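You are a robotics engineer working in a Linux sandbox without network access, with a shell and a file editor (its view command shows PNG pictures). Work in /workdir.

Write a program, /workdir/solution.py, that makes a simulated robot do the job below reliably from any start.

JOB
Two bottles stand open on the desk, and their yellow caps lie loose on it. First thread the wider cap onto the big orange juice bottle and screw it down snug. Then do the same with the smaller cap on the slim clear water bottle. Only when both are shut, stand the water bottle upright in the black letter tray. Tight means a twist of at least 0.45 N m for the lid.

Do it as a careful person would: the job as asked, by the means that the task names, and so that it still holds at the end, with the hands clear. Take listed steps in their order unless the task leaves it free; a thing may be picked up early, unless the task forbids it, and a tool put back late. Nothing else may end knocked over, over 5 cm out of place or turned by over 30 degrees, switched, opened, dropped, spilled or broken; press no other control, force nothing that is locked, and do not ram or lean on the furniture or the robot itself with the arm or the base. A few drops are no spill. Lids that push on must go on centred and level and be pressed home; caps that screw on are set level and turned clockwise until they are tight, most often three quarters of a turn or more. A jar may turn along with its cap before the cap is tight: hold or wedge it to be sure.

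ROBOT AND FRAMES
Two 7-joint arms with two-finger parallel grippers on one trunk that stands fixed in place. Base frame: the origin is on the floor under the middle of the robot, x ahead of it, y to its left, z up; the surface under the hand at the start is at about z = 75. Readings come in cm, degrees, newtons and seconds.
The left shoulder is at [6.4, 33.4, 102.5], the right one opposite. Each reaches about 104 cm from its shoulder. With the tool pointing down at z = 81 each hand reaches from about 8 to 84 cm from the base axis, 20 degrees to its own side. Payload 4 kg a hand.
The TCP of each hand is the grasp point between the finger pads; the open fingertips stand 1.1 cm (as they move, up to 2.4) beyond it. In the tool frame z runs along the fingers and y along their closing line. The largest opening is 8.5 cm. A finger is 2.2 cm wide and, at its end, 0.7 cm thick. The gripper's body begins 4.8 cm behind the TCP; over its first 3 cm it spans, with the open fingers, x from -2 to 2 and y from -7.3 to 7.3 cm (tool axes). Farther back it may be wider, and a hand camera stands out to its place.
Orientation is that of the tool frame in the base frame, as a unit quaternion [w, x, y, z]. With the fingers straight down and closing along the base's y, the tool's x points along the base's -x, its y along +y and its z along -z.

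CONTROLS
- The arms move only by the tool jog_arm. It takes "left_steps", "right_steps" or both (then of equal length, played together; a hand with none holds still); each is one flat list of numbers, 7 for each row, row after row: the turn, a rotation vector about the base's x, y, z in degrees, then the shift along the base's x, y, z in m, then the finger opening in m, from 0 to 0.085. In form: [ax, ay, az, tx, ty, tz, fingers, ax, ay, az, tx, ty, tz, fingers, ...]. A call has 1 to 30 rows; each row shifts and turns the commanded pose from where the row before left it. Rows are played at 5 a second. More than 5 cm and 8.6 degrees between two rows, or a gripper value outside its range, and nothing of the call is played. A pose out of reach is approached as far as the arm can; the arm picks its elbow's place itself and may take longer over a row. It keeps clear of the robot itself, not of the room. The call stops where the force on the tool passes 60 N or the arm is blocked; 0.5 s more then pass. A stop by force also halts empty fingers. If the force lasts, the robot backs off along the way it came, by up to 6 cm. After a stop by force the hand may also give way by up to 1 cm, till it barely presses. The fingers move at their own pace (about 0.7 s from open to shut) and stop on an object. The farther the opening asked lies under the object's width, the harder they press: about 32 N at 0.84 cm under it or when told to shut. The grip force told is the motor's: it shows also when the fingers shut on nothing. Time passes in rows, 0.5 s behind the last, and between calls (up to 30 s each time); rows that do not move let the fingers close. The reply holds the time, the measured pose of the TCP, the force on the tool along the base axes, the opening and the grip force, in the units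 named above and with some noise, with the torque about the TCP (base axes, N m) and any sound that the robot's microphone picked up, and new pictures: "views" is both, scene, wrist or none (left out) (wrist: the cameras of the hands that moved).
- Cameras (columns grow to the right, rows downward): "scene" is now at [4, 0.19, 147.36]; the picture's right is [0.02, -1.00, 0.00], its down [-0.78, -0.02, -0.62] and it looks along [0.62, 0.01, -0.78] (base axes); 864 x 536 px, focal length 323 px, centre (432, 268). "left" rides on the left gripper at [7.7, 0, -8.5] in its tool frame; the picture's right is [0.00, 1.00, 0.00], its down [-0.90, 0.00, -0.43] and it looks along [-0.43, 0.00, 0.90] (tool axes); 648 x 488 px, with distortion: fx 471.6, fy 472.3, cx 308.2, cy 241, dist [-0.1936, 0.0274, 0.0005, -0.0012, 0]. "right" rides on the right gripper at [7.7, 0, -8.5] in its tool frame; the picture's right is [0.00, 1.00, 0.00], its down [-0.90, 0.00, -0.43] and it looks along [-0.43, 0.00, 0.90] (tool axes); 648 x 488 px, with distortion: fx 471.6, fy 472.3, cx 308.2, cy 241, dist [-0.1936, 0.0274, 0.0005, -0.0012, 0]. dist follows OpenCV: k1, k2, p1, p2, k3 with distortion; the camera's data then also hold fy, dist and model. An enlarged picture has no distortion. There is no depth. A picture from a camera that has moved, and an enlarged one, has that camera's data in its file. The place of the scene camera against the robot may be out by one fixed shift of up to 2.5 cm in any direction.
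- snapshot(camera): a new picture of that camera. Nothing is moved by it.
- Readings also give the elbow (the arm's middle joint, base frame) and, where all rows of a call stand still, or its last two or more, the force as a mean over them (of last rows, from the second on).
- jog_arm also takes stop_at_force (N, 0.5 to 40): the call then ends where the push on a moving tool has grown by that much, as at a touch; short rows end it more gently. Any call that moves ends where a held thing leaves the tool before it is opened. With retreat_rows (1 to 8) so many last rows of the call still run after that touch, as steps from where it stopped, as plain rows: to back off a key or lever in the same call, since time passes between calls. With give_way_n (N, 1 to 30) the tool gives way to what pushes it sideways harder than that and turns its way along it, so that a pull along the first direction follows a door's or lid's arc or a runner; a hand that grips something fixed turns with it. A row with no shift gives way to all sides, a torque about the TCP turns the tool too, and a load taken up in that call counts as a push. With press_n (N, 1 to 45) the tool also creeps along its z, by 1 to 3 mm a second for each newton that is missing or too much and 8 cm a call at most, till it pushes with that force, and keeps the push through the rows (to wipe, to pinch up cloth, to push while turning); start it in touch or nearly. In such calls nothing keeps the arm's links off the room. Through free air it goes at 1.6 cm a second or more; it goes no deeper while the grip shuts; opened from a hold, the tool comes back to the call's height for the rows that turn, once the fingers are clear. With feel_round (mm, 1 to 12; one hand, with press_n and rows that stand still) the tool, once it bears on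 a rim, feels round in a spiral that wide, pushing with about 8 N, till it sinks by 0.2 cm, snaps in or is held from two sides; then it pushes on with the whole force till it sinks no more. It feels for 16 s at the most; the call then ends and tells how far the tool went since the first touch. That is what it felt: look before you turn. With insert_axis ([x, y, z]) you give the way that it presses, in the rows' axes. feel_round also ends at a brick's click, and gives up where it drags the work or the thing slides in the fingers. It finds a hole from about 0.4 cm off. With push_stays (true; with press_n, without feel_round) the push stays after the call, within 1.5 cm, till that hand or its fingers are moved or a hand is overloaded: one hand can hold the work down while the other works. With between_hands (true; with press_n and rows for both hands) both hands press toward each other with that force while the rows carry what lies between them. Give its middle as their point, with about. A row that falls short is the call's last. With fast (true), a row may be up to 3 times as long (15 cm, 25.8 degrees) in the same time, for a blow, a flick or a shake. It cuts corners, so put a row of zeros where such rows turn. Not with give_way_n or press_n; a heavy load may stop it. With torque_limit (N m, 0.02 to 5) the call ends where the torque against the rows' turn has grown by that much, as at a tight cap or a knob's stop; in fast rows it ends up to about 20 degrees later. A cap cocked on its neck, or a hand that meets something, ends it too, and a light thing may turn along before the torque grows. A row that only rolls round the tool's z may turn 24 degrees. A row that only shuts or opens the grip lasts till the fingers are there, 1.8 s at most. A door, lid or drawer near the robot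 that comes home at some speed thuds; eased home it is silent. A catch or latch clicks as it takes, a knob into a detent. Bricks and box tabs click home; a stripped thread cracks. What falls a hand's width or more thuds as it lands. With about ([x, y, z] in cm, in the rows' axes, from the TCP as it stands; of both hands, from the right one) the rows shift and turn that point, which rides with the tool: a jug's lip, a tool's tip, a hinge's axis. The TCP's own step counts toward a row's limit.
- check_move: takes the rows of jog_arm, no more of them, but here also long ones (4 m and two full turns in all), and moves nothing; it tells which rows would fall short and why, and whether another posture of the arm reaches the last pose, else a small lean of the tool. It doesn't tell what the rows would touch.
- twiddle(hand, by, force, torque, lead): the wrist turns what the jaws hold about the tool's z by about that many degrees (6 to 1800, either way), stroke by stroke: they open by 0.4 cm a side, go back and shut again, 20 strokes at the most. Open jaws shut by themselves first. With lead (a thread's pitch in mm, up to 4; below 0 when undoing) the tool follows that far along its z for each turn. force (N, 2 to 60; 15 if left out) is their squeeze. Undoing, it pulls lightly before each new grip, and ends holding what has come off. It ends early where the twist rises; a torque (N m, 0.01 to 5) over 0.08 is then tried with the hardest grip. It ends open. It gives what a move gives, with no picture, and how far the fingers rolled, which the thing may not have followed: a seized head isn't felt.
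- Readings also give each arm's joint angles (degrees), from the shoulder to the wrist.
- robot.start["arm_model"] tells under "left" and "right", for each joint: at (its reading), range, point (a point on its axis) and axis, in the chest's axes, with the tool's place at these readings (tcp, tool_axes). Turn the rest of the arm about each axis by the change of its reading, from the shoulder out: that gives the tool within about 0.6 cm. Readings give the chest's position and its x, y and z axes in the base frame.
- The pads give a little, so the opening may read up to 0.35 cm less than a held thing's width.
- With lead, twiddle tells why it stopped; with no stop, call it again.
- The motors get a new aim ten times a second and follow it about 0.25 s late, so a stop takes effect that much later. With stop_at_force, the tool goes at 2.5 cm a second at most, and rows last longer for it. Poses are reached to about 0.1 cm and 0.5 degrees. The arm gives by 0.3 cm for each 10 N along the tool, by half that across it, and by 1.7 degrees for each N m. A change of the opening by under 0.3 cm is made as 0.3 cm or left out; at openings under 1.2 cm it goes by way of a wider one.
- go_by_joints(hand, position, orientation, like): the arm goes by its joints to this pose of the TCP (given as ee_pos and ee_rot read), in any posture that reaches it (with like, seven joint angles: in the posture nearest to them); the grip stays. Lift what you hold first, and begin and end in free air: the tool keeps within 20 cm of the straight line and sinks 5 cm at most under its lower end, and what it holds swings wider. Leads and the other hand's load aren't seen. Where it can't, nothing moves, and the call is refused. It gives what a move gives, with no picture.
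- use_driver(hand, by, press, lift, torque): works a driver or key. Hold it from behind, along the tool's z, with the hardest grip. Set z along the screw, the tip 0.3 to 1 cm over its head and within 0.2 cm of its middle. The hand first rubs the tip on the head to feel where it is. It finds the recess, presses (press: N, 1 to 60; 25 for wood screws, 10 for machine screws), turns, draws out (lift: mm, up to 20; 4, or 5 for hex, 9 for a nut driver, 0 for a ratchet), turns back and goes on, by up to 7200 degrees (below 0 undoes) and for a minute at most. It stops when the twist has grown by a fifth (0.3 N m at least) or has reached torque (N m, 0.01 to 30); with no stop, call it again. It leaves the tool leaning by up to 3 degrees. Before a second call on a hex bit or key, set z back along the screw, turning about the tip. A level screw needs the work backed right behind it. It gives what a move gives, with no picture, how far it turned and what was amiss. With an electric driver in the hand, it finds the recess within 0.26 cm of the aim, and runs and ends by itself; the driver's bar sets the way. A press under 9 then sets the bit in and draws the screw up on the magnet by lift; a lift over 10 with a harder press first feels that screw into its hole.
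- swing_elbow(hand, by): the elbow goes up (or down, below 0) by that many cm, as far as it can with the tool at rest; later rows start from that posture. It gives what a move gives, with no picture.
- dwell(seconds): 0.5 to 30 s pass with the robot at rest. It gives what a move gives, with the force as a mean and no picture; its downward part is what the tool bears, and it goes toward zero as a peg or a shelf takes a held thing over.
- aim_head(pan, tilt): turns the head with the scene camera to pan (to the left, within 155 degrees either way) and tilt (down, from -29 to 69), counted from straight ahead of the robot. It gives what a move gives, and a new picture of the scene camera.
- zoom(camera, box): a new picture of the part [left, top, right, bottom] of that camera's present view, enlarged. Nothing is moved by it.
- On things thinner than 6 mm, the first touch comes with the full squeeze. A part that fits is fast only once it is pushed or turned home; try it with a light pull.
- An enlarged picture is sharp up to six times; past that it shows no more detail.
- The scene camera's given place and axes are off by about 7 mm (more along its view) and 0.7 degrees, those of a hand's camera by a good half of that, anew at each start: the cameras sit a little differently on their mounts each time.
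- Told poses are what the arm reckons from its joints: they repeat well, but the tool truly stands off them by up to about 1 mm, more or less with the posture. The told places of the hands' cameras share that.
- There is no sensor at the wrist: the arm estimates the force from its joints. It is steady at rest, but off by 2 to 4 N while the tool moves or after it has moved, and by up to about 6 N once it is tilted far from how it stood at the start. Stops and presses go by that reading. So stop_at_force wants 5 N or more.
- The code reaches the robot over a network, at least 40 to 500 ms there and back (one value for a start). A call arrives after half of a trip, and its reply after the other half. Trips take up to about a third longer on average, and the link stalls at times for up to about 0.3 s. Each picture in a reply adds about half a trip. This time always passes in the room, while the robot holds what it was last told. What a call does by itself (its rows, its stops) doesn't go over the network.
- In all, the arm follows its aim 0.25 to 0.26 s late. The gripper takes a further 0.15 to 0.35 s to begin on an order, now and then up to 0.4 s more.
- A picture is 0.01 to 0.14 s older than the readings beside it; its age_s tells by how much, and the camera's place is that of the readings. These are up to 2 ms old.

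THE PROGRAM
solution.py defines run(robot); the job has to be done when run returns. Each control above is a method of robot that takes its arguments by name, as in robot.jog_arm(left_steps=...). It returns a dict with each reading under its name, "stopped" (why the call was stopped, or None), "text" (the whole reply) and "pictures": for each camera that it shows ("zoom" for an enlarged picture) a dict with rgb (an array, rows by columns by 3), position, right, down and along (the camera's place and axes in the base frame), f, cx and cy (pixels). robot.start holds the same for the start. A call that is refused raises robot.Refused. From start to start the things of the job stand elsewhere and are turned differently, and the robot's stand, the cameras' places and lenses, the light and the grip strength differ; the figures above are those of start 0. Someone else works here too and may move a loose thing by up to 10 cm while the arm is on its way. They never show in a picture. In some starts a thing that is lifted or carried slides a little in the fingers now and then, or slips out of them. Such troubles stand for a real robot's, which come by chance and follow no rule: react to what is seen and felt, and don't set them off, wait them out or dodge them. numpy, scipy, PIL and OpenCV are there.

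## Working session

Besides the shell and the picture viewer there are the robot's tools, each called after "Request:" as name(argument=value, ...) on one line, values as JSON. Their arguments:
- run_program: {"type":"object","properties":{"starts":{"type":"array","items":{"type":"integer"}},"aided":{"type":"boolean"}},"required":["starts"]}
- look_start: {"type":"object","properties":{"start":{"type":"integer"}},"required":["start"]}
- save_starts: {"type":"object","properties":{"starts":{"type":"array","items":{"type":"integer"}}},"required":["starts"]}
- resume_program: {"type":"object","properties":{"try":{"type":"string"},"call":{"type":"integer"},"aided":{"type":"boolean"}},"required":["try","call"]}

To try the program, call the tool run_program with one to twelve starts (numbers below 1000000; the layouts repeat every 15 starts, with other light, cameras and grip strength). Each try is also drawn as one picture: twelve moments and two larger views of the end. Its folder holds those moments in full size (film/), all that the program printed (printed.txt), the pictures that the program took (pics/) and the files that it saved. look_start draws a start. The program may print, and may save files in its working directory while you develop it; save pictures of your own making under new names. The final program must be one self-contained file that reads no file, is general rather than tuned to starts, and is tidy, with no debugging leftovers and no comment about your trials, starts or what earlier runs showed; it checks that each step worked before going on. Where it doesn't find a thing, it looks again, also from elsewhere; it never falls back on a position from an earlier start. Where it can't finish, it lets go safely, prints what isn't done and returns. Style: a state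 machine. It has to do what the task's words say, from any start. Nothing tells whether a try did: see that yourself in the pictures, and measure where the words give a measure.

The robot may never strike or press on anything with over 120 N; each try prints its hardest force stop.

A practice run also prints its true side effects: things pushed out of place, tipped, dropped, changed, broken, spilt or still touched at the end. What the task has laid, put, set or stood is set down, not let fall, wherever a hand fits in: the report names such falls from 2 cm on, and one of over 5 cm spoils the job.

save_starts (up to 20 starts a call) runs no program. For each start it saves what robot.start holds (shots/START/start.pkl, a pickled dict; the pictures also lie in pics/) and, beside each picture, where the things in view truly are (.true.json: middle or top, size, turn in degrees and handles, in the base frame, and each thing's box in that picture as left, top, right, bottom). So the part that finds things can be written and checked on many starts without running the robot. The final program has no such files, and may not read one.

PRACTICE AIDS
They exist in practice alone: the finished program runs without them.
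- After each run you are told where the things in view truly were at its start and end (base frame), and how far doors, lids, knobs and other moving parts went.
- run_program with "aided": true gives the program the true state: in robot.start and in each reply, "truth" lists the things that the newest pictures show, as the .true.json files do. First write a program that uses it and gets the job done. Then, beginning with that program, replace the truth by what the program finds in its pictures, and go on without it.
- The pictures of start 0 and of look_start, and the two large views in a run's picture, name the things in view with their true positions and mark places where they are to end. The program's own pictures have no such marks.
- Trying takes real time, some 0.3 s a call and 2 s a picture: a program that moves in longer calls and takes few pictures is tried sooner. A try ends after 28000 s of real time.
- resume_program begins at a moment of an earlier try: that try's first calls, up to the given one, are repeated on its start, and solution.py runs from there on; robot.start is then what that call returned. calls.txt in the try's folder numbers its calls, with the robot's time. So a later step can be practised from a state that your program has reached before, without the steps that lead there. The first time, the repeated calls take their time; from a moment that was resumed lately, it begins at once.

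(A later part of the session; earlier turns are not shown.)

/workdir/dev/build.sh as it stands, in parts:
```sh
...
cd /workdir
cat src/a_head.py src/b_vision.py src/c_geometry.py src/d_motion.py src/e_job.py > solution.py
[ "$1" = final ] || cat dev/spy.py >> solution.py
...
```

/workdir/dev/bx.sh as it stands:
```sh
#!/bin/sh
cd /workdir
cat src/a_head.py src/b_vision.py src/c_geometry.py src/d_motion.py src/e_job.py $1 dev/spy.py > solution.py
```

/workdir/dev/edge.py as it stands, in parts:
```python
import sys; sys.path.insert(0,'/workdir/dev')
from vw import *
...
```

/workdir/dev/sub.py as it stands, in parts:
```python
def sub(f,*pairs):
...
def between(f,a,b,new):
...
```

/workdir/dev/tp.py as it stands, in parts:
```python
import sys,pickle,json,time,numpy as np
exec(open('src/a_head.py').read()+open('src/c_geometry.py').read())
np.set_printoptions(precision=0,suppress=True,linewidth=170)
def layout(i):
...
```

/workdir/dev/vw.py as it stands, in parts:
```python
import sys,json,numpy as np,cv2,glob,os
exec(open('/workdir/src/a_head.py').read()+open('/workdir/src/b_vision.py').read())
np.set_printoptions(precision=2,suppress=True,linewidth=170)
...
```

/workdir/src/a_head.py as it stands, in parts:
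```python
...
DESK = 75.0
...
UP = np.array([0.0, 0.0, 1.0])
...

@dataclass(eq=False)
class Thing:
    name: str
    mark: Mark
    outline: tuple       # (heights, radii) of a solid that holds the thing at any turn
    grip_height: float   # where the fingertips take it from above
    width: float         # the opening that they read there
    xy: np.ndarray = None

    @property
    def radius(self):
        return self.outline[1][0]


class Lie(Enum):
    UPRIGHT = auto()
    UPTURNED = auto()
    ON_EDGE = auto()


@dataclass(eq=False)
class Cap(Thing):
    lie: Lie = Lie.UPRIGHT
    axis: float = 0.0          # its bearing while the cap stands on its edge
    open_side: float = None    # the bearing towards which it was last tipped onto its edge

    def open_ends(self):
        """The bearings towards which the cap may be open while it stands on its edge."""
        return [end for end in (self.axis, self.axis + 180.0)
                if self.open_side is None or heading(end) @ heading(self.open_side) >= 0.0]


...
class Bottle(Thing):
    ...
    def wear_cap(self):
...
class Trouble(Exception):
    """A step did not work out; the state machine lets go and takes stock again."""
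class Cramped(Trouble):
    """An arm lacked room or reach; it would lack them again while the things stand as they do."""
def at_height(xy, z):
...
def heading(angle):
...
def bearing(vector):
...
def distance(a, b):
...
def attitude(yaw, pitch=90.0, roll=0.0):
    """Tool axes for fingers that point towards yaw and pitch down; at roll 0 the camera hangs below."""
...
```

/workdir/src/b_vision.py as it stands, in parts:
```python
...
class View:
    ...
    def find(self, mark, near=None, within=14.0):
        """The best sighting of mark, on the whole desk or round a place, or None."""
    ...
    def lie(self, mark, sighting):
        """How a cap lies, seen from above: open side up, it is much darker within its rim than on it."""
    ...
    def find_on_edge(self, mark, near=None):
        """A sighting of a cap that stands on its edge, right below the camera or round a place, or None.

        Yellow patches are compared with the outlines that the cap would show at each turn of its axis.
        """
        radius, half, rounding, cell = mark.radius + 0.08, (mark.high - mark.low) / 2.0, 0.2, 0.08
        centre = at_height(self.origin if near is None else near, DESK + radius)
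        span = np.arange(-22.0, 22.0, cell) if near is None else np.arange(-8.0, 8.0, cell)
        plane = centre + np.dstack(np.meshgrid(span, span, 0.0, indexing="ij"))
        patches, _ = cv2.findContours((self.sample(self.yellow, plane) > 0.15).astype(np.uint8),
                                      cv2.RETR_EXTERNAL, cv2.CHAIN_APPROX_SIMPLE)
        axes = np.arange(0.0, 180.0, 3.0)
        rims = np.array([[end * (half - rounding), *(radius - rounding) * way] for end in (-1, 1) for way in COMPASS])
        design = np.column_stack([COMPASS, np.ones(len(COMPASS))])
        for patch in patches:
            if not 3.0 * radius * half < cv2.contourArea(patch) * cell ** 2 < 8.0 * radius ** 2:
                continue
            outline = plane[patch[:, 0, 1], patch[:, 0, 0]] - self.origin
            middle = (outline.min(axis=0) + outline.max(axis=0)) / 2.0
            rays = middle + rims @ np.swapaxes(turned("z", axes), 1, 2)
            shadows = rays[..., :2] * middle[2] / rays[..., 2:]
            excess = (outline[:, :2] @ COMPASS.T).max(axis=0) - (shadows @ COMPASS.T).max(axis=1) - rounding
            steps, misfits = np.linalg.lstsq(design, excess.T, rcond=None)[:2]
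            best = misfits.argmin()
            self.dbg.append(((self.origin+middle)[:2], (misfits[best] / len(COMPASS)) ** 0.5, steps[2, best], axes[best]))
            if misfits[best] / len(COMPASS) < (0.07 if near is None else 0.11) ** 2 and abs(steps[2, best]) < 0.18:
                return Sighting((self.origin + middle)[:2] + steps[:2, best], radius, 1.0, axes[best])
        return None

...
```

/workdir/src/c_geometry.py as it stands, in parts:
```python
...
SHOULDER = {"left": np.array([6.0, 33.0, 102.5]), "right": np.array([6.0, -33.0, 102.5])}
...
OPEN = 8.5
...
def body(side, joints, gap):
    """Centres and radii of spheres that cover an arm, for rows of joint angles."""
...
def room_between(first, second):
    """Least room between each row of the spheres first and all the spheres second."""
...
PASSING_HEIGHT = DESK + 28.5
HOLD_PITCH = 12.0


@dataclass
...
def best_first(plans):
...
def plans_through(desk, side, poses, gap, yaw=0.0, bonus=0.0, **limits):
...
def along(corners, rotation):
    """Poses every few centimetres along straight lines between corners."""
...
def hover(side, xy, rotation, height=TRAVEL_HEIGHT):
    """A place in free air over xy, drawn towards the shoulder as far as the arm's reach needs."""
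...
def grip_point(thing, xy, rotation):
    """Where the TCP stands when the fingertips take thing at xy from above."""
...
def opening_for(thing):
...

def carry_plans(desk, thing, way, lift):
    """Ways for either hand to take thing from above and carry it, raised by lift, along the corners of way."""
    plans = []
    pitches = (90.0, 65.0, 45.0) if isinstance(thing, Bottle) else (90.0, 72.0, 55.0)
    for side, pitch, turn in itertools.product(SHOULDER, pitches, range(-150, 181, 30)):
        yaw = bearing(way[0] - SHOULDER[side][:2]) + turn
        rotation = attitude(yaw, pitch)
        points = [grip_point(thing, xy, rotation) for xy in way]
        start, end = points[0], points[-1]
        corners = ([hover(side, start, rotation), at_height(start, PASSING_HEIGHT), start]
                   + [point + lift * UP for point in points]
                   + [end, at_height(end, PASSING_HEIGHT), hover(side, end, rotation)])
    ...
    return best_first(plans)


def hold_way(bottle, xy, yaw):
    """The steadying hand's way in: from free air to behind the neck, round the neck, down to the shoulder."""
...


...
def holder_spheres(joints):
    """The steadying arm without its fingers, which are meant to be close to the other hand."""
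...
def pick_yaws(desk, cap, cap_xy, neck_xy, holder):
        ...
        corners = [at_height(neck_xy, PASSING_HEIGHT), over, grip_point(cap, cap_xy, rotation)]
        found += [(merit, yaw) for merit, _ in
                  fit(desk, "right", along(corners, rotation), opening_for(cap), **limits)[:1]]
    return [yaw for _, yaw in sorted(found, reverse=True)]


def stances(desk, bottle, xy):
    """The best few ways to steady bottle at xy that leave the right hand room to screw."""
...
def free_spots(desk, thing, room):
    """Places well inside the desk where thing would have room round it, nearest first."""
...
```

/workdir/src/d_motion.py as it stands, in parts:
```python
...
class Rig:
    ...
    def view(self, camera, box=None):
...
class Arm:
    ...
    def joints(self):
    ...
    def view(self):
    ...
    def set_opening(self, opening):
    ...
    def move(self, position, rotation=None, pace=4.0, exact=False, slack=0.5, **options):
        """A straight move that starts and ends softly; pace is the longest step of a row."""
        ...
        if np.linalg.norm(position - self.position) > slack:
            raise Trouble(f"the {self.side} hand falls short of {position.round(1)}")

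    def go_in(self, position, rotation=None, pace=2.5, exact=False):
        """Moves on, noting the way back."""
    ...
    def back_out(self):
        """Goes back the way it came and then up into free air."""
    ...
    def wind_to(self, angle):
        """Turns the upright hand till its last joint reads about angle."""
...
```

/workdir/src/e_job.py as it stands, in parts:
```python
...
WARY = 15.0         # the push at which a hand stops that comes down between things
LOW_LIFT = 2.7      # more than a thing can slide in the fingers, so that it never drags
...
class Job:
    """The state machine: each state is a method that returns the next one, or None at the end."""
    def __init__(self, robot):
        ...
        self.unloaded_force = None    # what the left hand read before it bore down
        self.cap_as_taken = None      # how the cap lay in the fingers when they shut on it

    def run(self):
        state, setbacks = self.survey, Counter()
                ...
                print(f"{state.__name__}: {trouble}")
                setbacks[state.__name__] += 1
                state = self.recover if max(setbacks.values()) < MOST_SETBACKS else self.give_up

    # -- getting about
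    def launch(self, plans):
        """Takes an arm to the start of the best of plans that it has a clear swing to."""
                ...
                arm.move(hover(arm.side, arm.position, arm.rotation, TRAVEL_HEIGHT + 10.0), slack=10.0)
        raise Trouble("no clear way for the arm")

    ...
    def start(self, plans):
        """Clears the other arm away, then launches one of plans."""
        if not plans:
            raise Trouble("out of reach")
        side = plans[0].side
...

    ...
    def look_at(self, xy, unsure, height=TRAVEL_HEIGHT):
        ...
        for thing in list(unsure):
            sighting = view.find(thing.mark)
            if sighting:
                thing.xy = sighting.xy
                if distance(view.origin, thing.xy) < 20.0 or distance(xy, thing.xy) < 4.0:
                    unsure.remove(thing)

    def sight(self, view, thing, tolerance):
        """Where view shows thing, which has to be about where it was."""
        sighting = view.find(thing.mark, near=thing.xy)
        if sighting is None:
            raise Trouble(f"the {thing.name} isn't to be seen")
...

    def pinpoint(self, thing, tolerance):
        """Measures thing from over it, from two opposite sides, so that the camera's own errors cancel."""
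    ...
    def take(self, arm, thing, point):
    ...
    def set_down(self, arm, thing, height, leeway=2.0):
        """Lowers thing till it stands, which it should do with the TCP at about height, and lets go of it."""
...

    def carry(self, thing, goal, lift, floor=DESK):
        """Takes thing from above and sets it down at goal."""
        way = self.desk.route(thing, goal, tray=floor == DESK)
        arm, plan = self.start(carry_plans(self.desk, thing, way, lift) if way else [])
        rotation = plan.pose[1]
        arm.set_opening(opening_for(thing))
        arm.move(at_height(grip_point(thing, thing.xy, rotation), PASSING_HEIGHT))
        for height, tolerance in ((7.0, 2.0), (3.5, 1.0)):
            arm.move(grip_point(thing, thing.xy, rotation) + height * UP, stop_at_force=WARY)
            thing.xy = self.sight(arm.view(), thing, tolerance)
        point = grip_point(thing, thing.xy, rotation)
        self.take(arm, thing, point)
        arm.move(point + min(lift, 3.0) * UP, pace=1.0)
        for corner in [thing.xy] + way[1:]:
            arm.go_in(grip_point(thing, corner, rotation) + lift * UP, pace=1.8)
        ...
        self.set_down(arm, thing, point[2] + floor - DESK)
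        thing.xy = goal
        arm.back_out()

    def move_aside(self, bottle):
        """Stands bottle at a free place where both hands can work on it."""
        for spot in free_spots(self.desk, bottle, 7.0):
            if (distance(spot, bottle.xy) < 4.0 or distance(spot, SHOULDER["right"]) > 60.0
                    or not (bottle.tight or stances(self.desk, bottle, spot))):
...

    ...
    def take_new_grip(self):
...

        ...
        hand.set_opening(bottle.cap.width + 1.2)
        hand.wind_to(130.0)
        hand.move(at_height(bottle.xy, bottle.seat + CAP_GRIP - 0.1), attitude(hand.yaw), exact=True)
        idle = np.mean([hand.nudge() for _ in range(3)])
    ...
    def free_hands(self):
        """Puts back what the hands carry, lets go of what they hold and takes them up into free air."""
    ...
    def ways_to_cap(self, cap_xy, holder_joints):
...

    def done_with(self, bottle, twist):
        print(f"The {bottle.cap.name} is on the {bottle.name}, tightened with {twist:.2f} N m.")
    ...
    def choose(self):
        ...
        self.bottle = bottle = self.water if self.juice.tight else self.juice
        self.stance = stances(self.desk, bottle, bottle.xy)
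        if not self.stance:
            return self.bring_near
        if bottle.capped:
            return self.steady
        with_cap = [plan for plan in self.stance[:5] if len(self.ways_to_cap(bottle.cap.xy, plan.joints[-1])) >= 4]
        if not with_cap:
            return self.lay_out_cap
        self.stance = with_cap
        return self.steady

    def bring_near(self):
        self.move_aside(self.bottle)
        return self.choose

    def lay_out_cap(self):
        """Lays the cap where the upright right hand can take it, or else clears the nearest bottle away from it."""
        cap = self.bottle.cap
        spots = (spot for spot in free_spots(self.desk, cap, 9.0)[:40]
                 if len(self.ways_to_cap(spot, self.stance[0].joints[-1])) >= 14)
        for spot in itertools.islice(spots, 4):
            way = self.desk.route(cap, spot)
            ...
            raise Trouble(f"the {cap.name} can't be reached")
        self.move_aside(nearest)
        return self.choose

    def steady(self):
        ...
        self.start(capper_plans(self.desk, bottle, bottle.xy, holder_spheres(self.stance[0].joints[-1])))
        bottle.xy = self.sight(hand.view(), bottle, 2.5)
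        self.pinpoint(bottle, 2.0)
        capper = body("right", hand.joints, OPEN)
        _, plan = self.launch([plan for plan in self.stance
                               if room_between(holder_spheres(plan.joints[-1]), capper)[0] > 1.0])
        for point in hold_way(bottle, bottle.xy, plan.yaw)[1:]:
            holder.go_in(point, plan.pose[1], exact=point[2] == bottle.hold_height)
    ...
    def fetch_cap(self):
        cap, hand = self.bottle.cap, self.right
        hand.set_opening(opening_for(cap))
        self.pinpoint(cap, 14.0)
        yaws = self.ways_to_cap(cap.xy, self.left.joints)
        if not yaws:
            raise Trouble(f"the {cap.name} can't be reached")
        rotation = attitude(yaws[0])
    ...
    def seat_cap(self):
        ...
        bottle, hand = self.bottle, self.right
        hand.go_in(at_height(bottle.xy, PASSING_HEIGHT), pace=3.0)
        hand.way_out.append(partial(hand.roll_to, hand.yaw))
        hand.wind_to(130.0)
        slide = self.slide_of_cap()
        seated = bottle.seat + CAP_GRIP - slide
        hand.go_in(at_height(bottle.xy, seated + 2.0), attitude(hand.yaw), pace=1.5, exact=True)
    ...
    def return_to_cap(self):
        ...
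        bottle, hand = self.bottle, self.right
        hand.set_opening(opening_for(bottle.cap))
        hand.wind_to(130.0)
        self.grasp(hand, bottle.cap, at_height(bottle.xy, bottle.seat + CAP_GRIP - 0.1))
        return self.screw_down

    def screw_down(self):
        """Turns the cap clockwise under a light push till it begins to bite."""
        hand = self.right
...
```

```bash
cd /workdir && cat > /tmp/e6.py <<'EOF'
import sys,re; sys.path.insert(0,'/workdir/dev')
from sub import *
s=open('/workdir/src/b_vision.py').read(); s=re.sub(r' *self\.dbg\.append.*\n','',s).replace('(0.07 if near is None else 0.11)','(0.08 if near is None else 0.12)'); open('/workdir/src/b_vision.py','w').write(s)
between('src/c_geometry.py','def carry_plans','def hold_way','''def coming_down(side, point, rotation):
    """Corners of the way from free air down to point."""
    return [hover(side, point, rotation), at_height(point, PASSING_HEIGHT), point]


def grip_yaws(thing, facing):
    """The ways that the fingers may point when they take thing: a cap on its edge only along its axis."""
    if isinstance(thing, Cap) and thing.lie is Lie.ON_EDGE:
        return [thing.axis, thing.axis + 180.0]
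    return facing + np.arange(-150.0, 181.0, 30.0)


def carry_plans(desk, thing, way, lift):
    """Ways for either hand to take thing from above and carry it, raised by lift, along the corners of way."""
    plans = []
    pitches = (90.0, 65.0, 45.0) if isinstance(thing, Bottle) else (90.0, 72.0, 55.0, 108.0, 125.0)
    for side, pitch in itertools.product(SHOULDER, pitches):
        facing = bearing(way[0] - SHOULDER[side][:2])
        for yaw in grip_yaws(thing, facing):
            rotation, turn = attitude(yaw, pitch), abs((yaw - facing + 180.0) % 360.0 - 180.0)
            points = [grip_point(thing, xy, rotation) for xy in way]
            corners = (coming_down(side, points[0], rotation) + [point + lift * UP for point in points]
                       + coming_down(side, points[-1], rotation)[::-1])
            if turn < 91.0 or distance(corners[0], points[0]) < 3.0:
                plans += plans_through(desk, side, along(corners, rotation), opening_for(thing), but=[thing],
                                       bonus=-0.15 * abs(pitch - 90.0) - 0.03 * turn)[:3]
    return best_first(plans)


def tumble_plans(desk, cap, xy):
    """Ways for either hand to take cap at xy and to tip it towards the plan's yaw, about the fingers' closing line."""
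    yaws, pitches = (cap.open_ends(), (45.0, 67.0, 90.0)) if cap.lie is Lie.ON_EDGE else (range(0, 360, 20), (45.0,))
    plans = []
    for side, yaw, pitch, roll in itertools.product(SHOULDER, yaws, pitches, (0.0, 180.0)):
        rotations = [attitude(yaw, pitch + tipped, roll) for tipped in np.linspace(0.0, TUMBLE[cap.lie], 6)]
        tipping = [(grip_point(cap, xy, rotation), rotation) for rotation in rotations]
        down, up = (along(coming_down(side, *pose), pose[1]) for pose in (tipping[0], tipping[-1]))
        plans += plans_through(desk, side, down + tipping + up[::-1], opening_for(cap), yaw, but=[cap])[:2]
    return best_first(plans)


''')
sub('src/c_geometry.py',
("HOLD_PITCH = 12.0\n","HOLD_PITCH = 12.0\nTUMBLE = {Lie.UPTURNED: 90.0, Lie.ON_EDGE: 45.0}   # how far a cap is tipped; from its edge it falls the rest\n"),
("""        found += [(merit, yaw) for merit, _ in
""","""        found += [(merit - 0.03 * abs(joints[-1, 6]), yaw) for merit, joints in
"""))
sub('src/d_motion.py',('raise Trouble(f"the {self.side} hand falls short','raise Cramped(f"the {self.side} hand falls short'))
sub('src/e_job.py',
("""        self.cap_as_taken = None      # how the cap lay in the fingers when they shut on it
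""","""        self.cap_as_taken = None      # how the cap lay in the fingers when they shut on it
        self.cramped = False          # whether the last setback was for want of room
"""),
("""                setbacks[state.__name__] += 1
""","""                setbacks[state.__name__] += 1
                self.cramped = isinstance(trouble, Cramped)
"""),
('raise Trouble("no clear way','raise Cramped("no clear way'),
('raise Trouble("out of reach','raise Cramped("out of reach'),
("""            sighting = view.find(thing.mark)
            if sighting:
                thing.xy = sighting.xy
                if distance(view.origin, thing.xy) < 20.0 or distance(xy, thing.xy) < 4.0:
                    unsure.remove(thing)
""","""            sighting = view.find(thing.mark) or isinstance(thing, Cap) and view.find_on_edge(thing.mark)
            if sighting:
                thing.xy = sighting.xy
                if distance(view.origin, thing.xy) < 20.0 or distance(xy, thing.xy) < 4.0:
                    unsure.remove(thing)
                    if isinstance(thing, Cap):
                        thing.lie, thing.axis = view.lie(thing.mark, sighting), sighting.axis
"""),
("""        sighting = view.find(thing.mark, near=thing.xy)
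""","""        sighting = (view.find_on_edge if thing.on_edge else view.find)(thing.mark, near=thing.xy)
"""),
("""        rotation = plan.pose[1]
        arm.set_opening(opening_for(thing))
        arm.move(at_height(grip_point(thing, thing.xy, rotation), PASSING_HEIGHT))
        for height, tolerance in ((7.0, 2.0), (3.5, 1.0)):
            arm.move(grip_point(thing, thing.xy, rotation) + height * UP, stop_at_force=WARY)
            thing.xy = self.sight(arm.view(), thing, tolerance)
        point = grip_point(thing, thing.xy, rotation)
        self.take(arm, thing, point)
        arm.move(point + min(lift, 3.0) * UP, pace=1.0)
""","""        rotation = plan.pose[1]
        point = self.pick_up(arm, thing, rotation)
"""),
("""        thing.xy = goal
        arm.back_out()
""","""        thing.xy = goal
        self.free_hands()
"""),
("""    def carry(self, thing, goal, lift, floor=DESK):
""",'''    def pick_up(self, arm, thing, rotation):
        """Comes down on thing, looking again on the way, and lifts it a little; returns where the TCP took it."""
        arm.set_opening(opening_for(thing))
        arm.move(at_height(grip_point(thing, thing.xy, rotation), PASSING_HEIGHT))
        for height, tolerance in ((7.0, 2.0), (3.5, 1.0)):
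            arm.move(grip_point(thing, thing.xy, rotation) + height * UP, stop_at_force=WARY)
            thing.xy = self.sight(arm.view(), thing, tolerance)
        point = grip_point(thing, thing.xy, rotation)
        self.take(arm, thing, point)
        arm.move(point + LOW_LIFT * UP, pace=1.0)
        return point

    def carry(self, thing, goal, lift, floor=DESK):
'''),
('''    def move_aside(self, bottle):
        """Stands bottle at a free place where both hands can work on it."""
''','''    def move_aside(self, bottle, away_from, by):
        """Stands bottle at a free place where both hands can work on it, at least so far away from a place."""
'''),
("distance(spot, bottle.xy) < 4.0 or distance(spot, SHOULDER","distance(spot, away_from) < by or distance(spot, SHOULDER"),
("""        self.stance = stances(self.desk, bottle, bottle.xy)
        if not self.stance:
            return self.bring_near
        if bottle.capped:
            return self.steady
        with_cap = [plan for plan in self.stance[:5] if len(self.ways_to_cap(bottle.cap.xy, plan.joints[-1])) >= 4]
        if not with_cap:
            return self.lay_out_cap
        self.stance = with_cap
        return self.steady

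    def bring_near(self):
        self.move_aside(self.bottle)
        return self.choose
""","""        self.stance = stances(self.desk, bottle, bottle.xy)
        if self.cramped or not self.stance:
            return self.bring_near
        if bottle.capped:
            return self.steady
        if bottle.cap.lie is not Lie.UPRIGHT:
            return self.turn_cap_over if tumble_plans(self.desk, bottle.cap, bottle.cap.xy) else self.lay_out_cap
        with_cap = list(self.stances_for_cap(bottle.cap.xy, 4))
        if not with_cap:
            return self.lay_out_cap
        self.stance = with_cap
        return self.steady

    def bring_near(self):
        self.move_aside(self.bottle, self.bottle.xy, 10.0 if self.cramped else 4.0)
        self.cramped = False
        return self.choose
"""),
('''        """Lays the cap where the upright right hand can take it, or else clears the nearest bottle away from it."""
        cap = self.bottle.cap
        spots = (spot for spot in free_spots(self.desk, cap, 9.0)[:40]
                 if len(self.ways_to_cap(spot, self.stance[0].joints[-1])) >= 14)
''','''        """Lays the cap where it can be worked with, or else clears the nearest bottle away from it."""
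        cap = self.bottle.cap
        spots = (spot for spot in free_spots(self.desk, cap, 9.0)[:100] if distance(spot, cap.xy) > 3.0
                 and any(self.stances_for_cap(spot, 12) if cap.lie is Lie.UPRIGHT else tumble_plans(self.desk, cap, spot)))
'''),
("""        self.move_aside(nearest)
        return self.choose
""",'''        self.move_aside(nearest, cap.xy, 22.0)
        return self.choose

    def turn_cap_over(self):
        """Tips a cap that has fallen open side up onto its edge, and one on its edge onto the end that may be open."""
        cap = self.bottle.cap
        arm, plan = self.start(tumble_plans(self.desk, cap, cap.xy))
        self.pick_up(arm, cap, plan.pose[1])
        tipped = Rotation.from_rotvec(TUMBLE[cap.lie] * at_height(heading(plan.yaw + 90.0), 0.0), degrees=True)
        rotation = tipped.as_matrix() @ plan.pose[1]
        point = grip_point(cap, cap.xy, rotation)
        arm.move(point + LOW_LIFT * UP, rotation)
        self.set_down(arm, cap, point[2])
        cap.open_side = plan.yaw if cap.lie is Lie.UPTURNED else None
        self.free_hands()
        return self.survey
'''),
("""        bottle.xy = self.sight(hand.view(), bottle, 2.5)
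        self.pinpoint(bottle, 2.0)
        capper = body("right", hand.joints, OPEN)
        _, plan = self.launch([plan for plan in self.stance
                               if room_between(holder_spheres(plan.joints[-1]), capper)[0] > 1.0])
""","""        hand.set_opening(opening_for(bottle.cap))
        bottle.xy = self.sight(hand.view(), bottle, 2.5)
        self.pinpoint(bottle, 2.0)
        capper = body("right", hand.joints, hand.gap)
        _, plan = self.launch([plan for plan in self.stance
                               if room_between(holder_spheres(plan.joints[-1]), capper)[0] > 0.3])
"""),
("""        hand.set_opening(opening_for(cap))
        self.pinpoint(cap, 14.0)
""","""        self.pinpoint(cap, 14.0)
"""),
("""        if not yaws:
            raise Trouble(""","""        if not yaws:
            raise Trouble("""),
("""        hand.go_in(at_height(bottle.xy, PASSING_HEIGHT), pace=3.0)
        hand.way_out.append(partial(hand.roll_to, hand.yaw))
""","""        hand.way_out.append(partial(hand.roll_to, hand.yaw))
        hand.wind_to(np.clip(hand.joints[6], -90.0, 90.0))
        hand.go_in(at_height(bottle.xy, PASSING_HEIGHT), pace=3.0)
"""),
("""        hand.set_opening(opening_for(bottle.cap))
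        hand.wind_to(130.0)
        self.grasp""","""        hand.wind_to(130.0)
        self.grasp"""),
("""    def done_with(self""",'''    def stances_for_cap(self, cap_xy, least):
        """Those of the best stances that leave the right hand at least so many ways to a cap at cap_xy."""
        return (plan for plan in self.stance[:5] if len(self.ways_to_cap(cap_xy, plan.joints[-1])) >= least)

    def done_with(self'''),
("view.find_on_edge if thing.on_edge else","view.find_on_edge if thing.lie is Lie.ON_EDGE else"),
)
sub('src/a_head.py',
('''class Lie(Enum):
    UPRIGHT = auto()
    UPTURNED = auto()
    ON_EDGE = auto()


''',''),
("    lie: Lie = Lie.UPRIGHT\n",""),
("    xy: np.ndarray = None\n","    xy: np.ndarray = None\n    lie: Lie = Lie.UPRIGHT\n"),
('''@dataclass(eq=False)
class Thing:''','''class Lie(Enum):
    UPRIGHT = auto()
    UPTURNED = auto()
    ON_EDGE = auto()


@dataclass(eq=False)
class Thing:'''))
sub('src/c_geometry.py',("if isinstance(thing, Cap) and thing.lie is Lie.ON_EDGE:","if thing.lie is Lie.ON_EDGE:"))
EOF
python3 /tmp/e6.py && dev/build.sh && cat > /tmp/t5.py <<'EOF'
import sys; sys.path.insert(0,'dev')
from tp import *
rng=np.random.default_rng(0)
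for i in range(15):
    d,J,W=layout(i); o=[]
    for cap in (J.cap,W.cap):
        cap.lie=Lie.UPTURNED; t0=time.time(); p=tumble_plans(d,cap,cap.xy); o.append(f'{cap.xy} up {len(p)} {p and (p[0].side,p[0].yaw,round(p[0].merit))} t{time.time()-t0:.1f}')
        cap.lie=Lie.ON_EDGE; r=''
        for a in range(0,180,20):
            cap.axis=a; r+=str(min(9,len(tumble_plans(d,cap,cap.xy))))
        o.append(r); cap.lie=Lie.UPRIGHT
    print(i,*o)
EOF
python3 /tmp/t5.py
```

```text
1399 solution.py
0 [ 42. -34.] up 6 ('right', 240, 30) t0.3 008999940 [ 40. -10.] up 20 ('right', 120, 37) t0.3 999499999
1 [ 37. -29.] up 0 [] t0.3 000088440 [35. -5.] up 0 [] t0.3 950089999
2 [ 42. -29.] up 0 [] t0.2 000444800 [40. -5.] up 8 ('left', 220, 17) t0.3 999884689
3 [ 42. -24.] up 4 ('right', 100, 30) t0.3 000899998 [40.  0.] up 8 ('left', 220, 34) t0.3 999999999
4 [ 42. -29.] up 0 [] t0.3 000844400 [40. -5.] up 0 [] t0.3 000040000
5 [ 37. -29.] up 2 ('right', 120, 14) t0.3 000099980 [35. -5.] up 0 [] t0.3 999999444
6 [ 42. -24.] up 0 [] t0.3 000000840 [40.  0.] up 8 ('right', 140, 34) t0.3 999999899
7 [ 37. -29.] up 2 ('right', 120, 26) t0.3 000899980 [35. -5.] up 0 [] t0.3 600499998
8 [ 42. -34.] up 6 ('right', 240, 30) t0.2 008999940 [ 40. -10.] up 12 ('right', 120, 35) t0.3 999299999
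9 [ 47. -29.] up 20 ('right', 100, 36) t0.2 008999990 [45. -5.] up 12 ('right', 120, 37) t0.3 999999999
10 [ 37. -29.] up 2 ('right', 120, 26) t0.3 000099980 [35. -5.] up 0 [] t0.3 000000000
11 [ 37. -34.] up 0 [] t0.2 000000000 [ 35. -10.] up 2 ('right', 140, 17) t0.3 400099999
12 [ 37. -34.] up 0 [] t0.2 000089800 [ 35. -10.] up 0 [] t0.3 889899999
13 [ 37. -29.] up 2 ('right', 120, 26) t0.3 000899980 [35. -5.] up 0 [] t0.3 999999999
14 [ 37. -29.] up 2 ('right', 120, 26) t0.3 000899980 [35. -5.] up 0 [] t0.3 998999999
```

```bash
cd /workdir && grep -B1 "298 s\] survey" runs/024_start14/log.txt | cut -c1-120; grep -E "^ *(15[0-3]|22[0-1]) " runs/024_start14/calls.txt runs/028_start33/calls.txt | cut -c1-150; head -3 runs/024_start14/calls.txt | cut -c1-200
```

```text
#144 jog_arm {} t=298.2 left n=11 p=[52.14, 19.78, 109.0] g=8.5/0.1 F=[0.5, -2.4, 1.2] Tz=0.14 q=[-23, 34, -2, 100, -70,
>>> [298 s] survey
runs/024_start14/calls.txt:150 311.3 s zoom
runs/024_start14/calls.txt:151 311.5 s zoom
runs/024_start14/calls.txt:152 311.7 s zoom
runs/024_start14/calls.txt:153 311.9 s zoom
runs/024_start14/calls.txt:220 424.6 s go_by_joints
runs/024_start14/calls.txt:221 424.7 s snapshot
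runs/028_start33/calls.txt:150 373.9 s jog_arm
runs/028_start33/calls.txt:151 376.0 s jog_arm
runs/028_start33/calls.txt:152 379.3 s jog_arm
runs/028_start33/calls.txt:153 381.2 s jog_arm
runs/028_start33/calls.txt:220 546.5 s jog_arm
runs/028_start33/calls.txt:221 553.1 s go_by_joints
1 5.4 s go_by_joints
2 10.7 s go_by_joints
3 10.8 s snapshot
```

Request:
resume_program(try="024_start14", call=144, aided=true)

```text
start 14: the program ran to its end; ended at 889 s after 296 calls; force stops 0; side effects: none; picture: runs/029_start14/film.png
truly, at the start (base frame, cm): orange juice bottle middle [61.2, -29.3, 85.4], turned 129.0 degrees; water bottle middle [60.1, 12.1, 85.6], turned 61.0 degrees; letter tray top [56.0, 34.8, 75.4], turned 100.0 degrees; lid middle [35.0, -5.0, 75.6], turned 90.0 degrees; lid middle [37.0, -29.0, 75.7], turned 90.0 degrees
truly, at the end (base frame, cm): orange juice bottle middle [61.0, -29.6, 85.4], turned 127.0 degrees; water bottle middle [54.3, 33.3, 86.0], turned 53.0 degrees; lid middle [54.3, 33.3, 96.4], turned -52.0 degrees
[298 s] survey
survey: the juice bottle isn't to be found
[355 s] recover
[355 s] survey
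survey: the juice bottle isn't to be found
[403 s] recover
[403 s] survey
[454 s] choose [ 60.9 -29.5] [54.2  2.9] [32.  -2.8]
[454 s] steady
[501 s] return_to_cap
[513 s] screw_down
[516 s] tighten
The wide cap is on the juice bottle, tightened with 0.92 N m.
[533 s] let_go
[554 s] choose [ 61.  -29.5] [54.2  2.9] [32.  -2.8]
[554 s] turn_cap_over
[604 s] survey
[622 s] choose [ 61.  -29.7] [54.   2.9] [31.4 -2.8]
[622 s] steady
[669 s] fetch_cap
[699 s] seat_cap
SLIDE 0.45
[724 s] screw_down
[737 s] tighten
The small cap is on the water bottle, tightened with 0.61 N m.
[788 s] let_go
[808 s] choose [ 61.  -29.7] [53.7  3. ]
[808 s] stow
[862 s] survey
[884 s] choose [ 61.  -29.7] [53.8 32.9]
[884 s] finish
Both bottles are shut, and the water bottle stands in the tray.
```

Request:
resume_program(try="028_start33", call=220, aided=true)

```text
start 33: the program ran to its end; ended at 869 s after 155 calls; force stops 0; side effects: none; picture: runs/030_start33/film.png
truly, at the start (base frame, cm): orange juice bottle middle [59.1, -36.9, 85.4], turned 178.0 degrees; water bottle middle [73.8, 5.0, 85.6], turned -173.0 degrees; letter tray top [43.2, 36.9, 75.4], turned -35.0 degrees; lid middle [42.0, -24.0, 75.7], turned 90.0 degrees; lid middle [40.0, 0.0, 75.6], turned 90.0 degrees
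truly, at the end (base frame, cm): orange juice bottle middle [59.3, -36.8, 85.4], turned -177.0 degrees; water bottle middle [57.2, -3.2, 85.6], turned -173.0 degrees; letter tray top [43.2, 36.9, 75.4], turned -35.0 degrees; lid middle [59.3, -36.8, 95.4], turned 155.0 degrees
[547 s] survey
survey: the juice bottle isn't to be found
[618 s] recover
[618 s] survey
survey: the juice bottle isn't to be found
[679 s] recover
[679 s] survey
survey: the juice bottle isn't to be found
[741 s] recover
[741 s] survey
survey: the juice bottle isn't to be found
[802 s] recover
[802 s] survey
survey: the juice bottle isn't to be found
[863 s] give_up
Not done: the juice bottle isn't shut tight; the water bottle isn't shut tight; the water bottle doesn't stand in the tray.
```

```bash
cd /workdir && cat > dev/x_capped.py <<'EOF'

def run(robot):
    job = Job(robot)
    job.juice.wear_cap(); job.juice.tight = True; job.bottle = job.water
    job.run()
EOF
dev/bx.sh dev/x_capped.py; n=$(grep -n "turn_cap_over" runs/029_start14/log.txt | cut -d: -f1); sed -n "$n,$((n+24))p" runs/029_start14/log.txt | cut -c1-260
```

```text
>>> [554 s] turn_cap_over
#137 go_by_joints [10.0, 10.0, 69.0, 81.0, -9.0, 95.0, -168.0] t=563.2 left n=0 p=[30.02, 58.03, 116.01] g=8.5/0.0 F=[1.8, 0.2, -1.3] Tz=0.02 q=[10, 6, 66, 82, -6, 95, -170] (r [60.91, -29.45, 110.95] 8.5 Fz=1.7 Tz=0.2)
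#138 go_by_joints [8.0, 19.0, -36.0, 79.0, -11.0, 91.0, 105.0] t=566.9 right n=0 p=[32.48, -3.12, 111.02] g=8.5/0.0 F=[-0.8, -1.0, 1.5] Tz=0.04 q=[8, 20, -37, 78, -10, 91, 104] (l [30.02, 58.01, 116.0] 8.5 Fz=-0.3 Tz=0.06)
#139 jog_arm {} t=568.7 right n=3 p=[32.49, -3.12, 111.03] g=5.32/0.0 F=[-0.8, -1.1, 1.4] Tz=0.03 q=[8, 20, -37, 78, -10, 91, 104] (l [30.02, 58.02, 116.0] 8.5 Fz=-0.6 Tz=0.07)
#140 jog_arm {} t=570.3 right n=5 p=[32.57, -3.17, 103.49] g=5.32/0.0 F=[-1.6, -2.5, 2.0] Tz=0.05 q=[7, 23, -36, 89, -9, 78, 107] (l [30.02, 58.01, 116.0] 8.5 Fz=-0.1 Tz=0.08)
#141 jog_arm {'stop_at_force': 15.0} t=578.8 right n=10 p=[32.52, -3.15, 84.68] g=5.32/0.2 F=[-1.1, -1.3, 1.4] Tz=-0.01 q=[11, 38, -32, 106, -3, 48, 111] (l [30.02, 58.01, 116.0] 8.5 Fz=-0.3 Tz=0.08)
#142 snapshot {'camera': 'right'}
#143 jog_arm {'stop_at_force': 15.0} t=581.5 right n=4 p=[32.39, -3.27, 81.18] g=5.32/0.0 F=[-0.2, -1.2, 1.9] Tz=0.13 q=[12, 42, -31, 108, -2, 42, 111] (l [30.02, 58.02, 116.0] 8.5 Fz=0.6 Tz=0.09)
#144 snapshot {'camera': 'right'}
#145 jog_arm {'stop_at_force': 9.0} t=585.5 right n=16 p=[32.35, -3.22, 77.71] g=5.32/0.0 F=[-1.7, -1.9, 1.8] Tz=-0.14 q=[13, 46, -30, 109, 0, 38, 111] (l [30.02, 58.02, 116.0] 8.5 Fz=0.7 Tz=0.1)
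#146 jog_arm {} t=587.3 right n=3 p=[32.36, -3.21, 77.73] g=3.15/25.8 F=[-1.7, -2.2, 1.9] Tz=-0.16 q=[13, 46, -30, 109, 0, 38, 111] (l [30.02, 58.02, 116.0] 8.5 Fz=0.9 Tz=0.09)
      truth #146 lid3.2 [31.8, -2.8, 76.6] yaw 59.0 tilt 89
#147 jog_arm {} t=589.3 right n=7 p=[32.38, -3.24, 80.35] g=3.15/25.4 F=[-1.2, -1.5, 2.2] Tz=-0.06 q=[12, 43, -30, 108, -2, 41, 112] (l [30.02, 58.02, 116.0] 8.5 Fz=0.8 Tz=0.09)
      truth #147 lid3.2 [31.9, -2.9, 79.2] yaw 59.0 tilt 89
#148 jog_arm {} t=592.2 right n=11 p=[31.38, -2.61, 80.42] g=3.15/25.4 F=[0.8, 0.0, -0.3] Tz=-0.09 q=[72, 36, 8, 116, 30, 36, 56] (l [30.02, 58.01, 116.0] 8.5 Fz=0.4 Tz=0.1)
      truth #148 lid3.2 [31.7, -2.7, 79.1] yaw 99.0 tilt 44
#149 jog_arm {'stop_at_force': 7.0} t=595.4 right n=17 p=[31.32, -2.65, 77.87] g=3.15/26.2 F=[0.7, 0.6, 1.6] Tz=-0.03 q=[74, 39, 10, 116, 30, 32, 54] (l [30.02, 58.02, 116.0] 8.5 Fz=0.5 Tz=0.09) || stopped in row 13 (right hand): the force on the tool changed 
      truth #149 lid3.2 [31.6, -2.8, 76.5] yaw 99.0 tilt 44
#150 jog_arm {} t=597.4 right n=3 p=[31.34, -2.65, 77.87] g=5.35/0.1 F=[1.3, 0.9, 0.6] Tz=-0.04 q=[74, 39, 10, 116, 30, 32, 54] (l [30.02, 58.02, 116.0] 8.5 Fz=0.2 Tz=0.09)
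      truth #150 lid3.2 [31.3, -2.6, 75.6] yaw 109.0 tilt 0
#151 jog_arm {} t=600.4 right n=12 p=[31.33, -2.58, 103.49] g=5.35/0.1 F=[0.1, 1.1, 2.3] Tz=-0.02 q=[68, 14, 2, 96, 22, 74, 74] (l [30.02, 58.02, 116.0] 8.5 Fz=0.5 Tz=0.09)
#152 jog_arm {} t=602.0 right n=5 p=[31.34, -2.65, 111.03] g=5.35/0.1 F=[-0.9, -0.6, -0.2] Tz=0.17 q=[70, 12, 4, 85, 21, 87, 79] (l [30.02, 58.02, 116.0] 8.5 Fz=-0.4 Tz=0.08)
#153 jog_arm {} t=603.8 right n=3 p=[31.34, -2.65, 111.02] g=8.5/0.0 F=[-1.0, -0.6, -0.4] Tz=0.17 q=[70, 12, 4, 85, 21, 87, 79] (l [30.02, 58.01, 116.0] 8.5 Fz=-0.4 Tz=0.09)
>>> [604 s] survey
#154 go_by_joints [70.0, -18.0, 92.0, 81.0, 18.0, 98.0, 159.0] t=608.6 right n=0 p=[30.01, -58.01, 116.0] g=8.5/0.0 F=[-0.1, 0.7, 0.1] Tz=0.05 q=[65, -20, 86, 82, 20, 98, 159] (l [30.02, 58.01, 116.0] 8.5 Fz=-0.7 Tz=0.06)
```

Request:
resume_program(try="028_start33", call=220, aided=true)

```text
start 33: the program ran to its end; ended at 1014 s after 197 calls; force stops 0; side effects: none; picture: runs/031_start33/film.png
truly, at the start (base frame, cm): orange juice bottle middle [59.1, -36.9, 85.4], turned 178.0 degrees; water bottle middle [73.8, 5.0, 85.6], turned -173.0 degrees; letter tray top [43.2, 36.9, 75.4], turned -35.0 degrees; lid middle [42.0, -24.0, 75.7], turned 90.0 degrees; lid middle [40.0, 0.0, 75.6], turned 90.0 degrees
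truly, at the end (base frame, cm): orange juice bottle middle [59.3, -36.8, 85.4], turned -177.0 degrees; water bottle middle [44.2, 40.0, 86.0], turned 174.0 degrees; letter tray top [43.2, 36.9, 75.4], turned -35.0 degrees; lid middle [44.2, 40.0, 96.4], turned 160.0 degrees; lid middle [59.3, -36.8, 95.4], turned 155.0 degrees
[547 s] survey
[579 s] choose [ 58.8 -36.3] [56.9 -3.2] [41.5  2.6]
[579 s] turn_cap_over
[634 s] survey
[655 s] choose [ 58.8 -36.3] [56.9 -3.1] [41.8  2.5]
[655 s] turn_cap_over
[710 s] survey
[731 s] choose [ 58.9 -36.3] [56.9 -3.1] [40.6  1.5]
[731 s] steady
[784 s] fetch_cap
[819 s] seat_cap
SLIDE 0.5
[845 s] screw_down
[859 s] tighten
The small cap is on the water bottle, tightened with 0.86 N m.
[896 s] let_go
[918 s] choose [ 58.9 -36.3] [57.4 -3.2]
[918 s] stow
[982 s] survey
[1008 s] choose [ 58.9 -36.3] [44.3 39.8]
[1008 s] finish
Both bottles are shut, and the water bottle stands in the tray.
```

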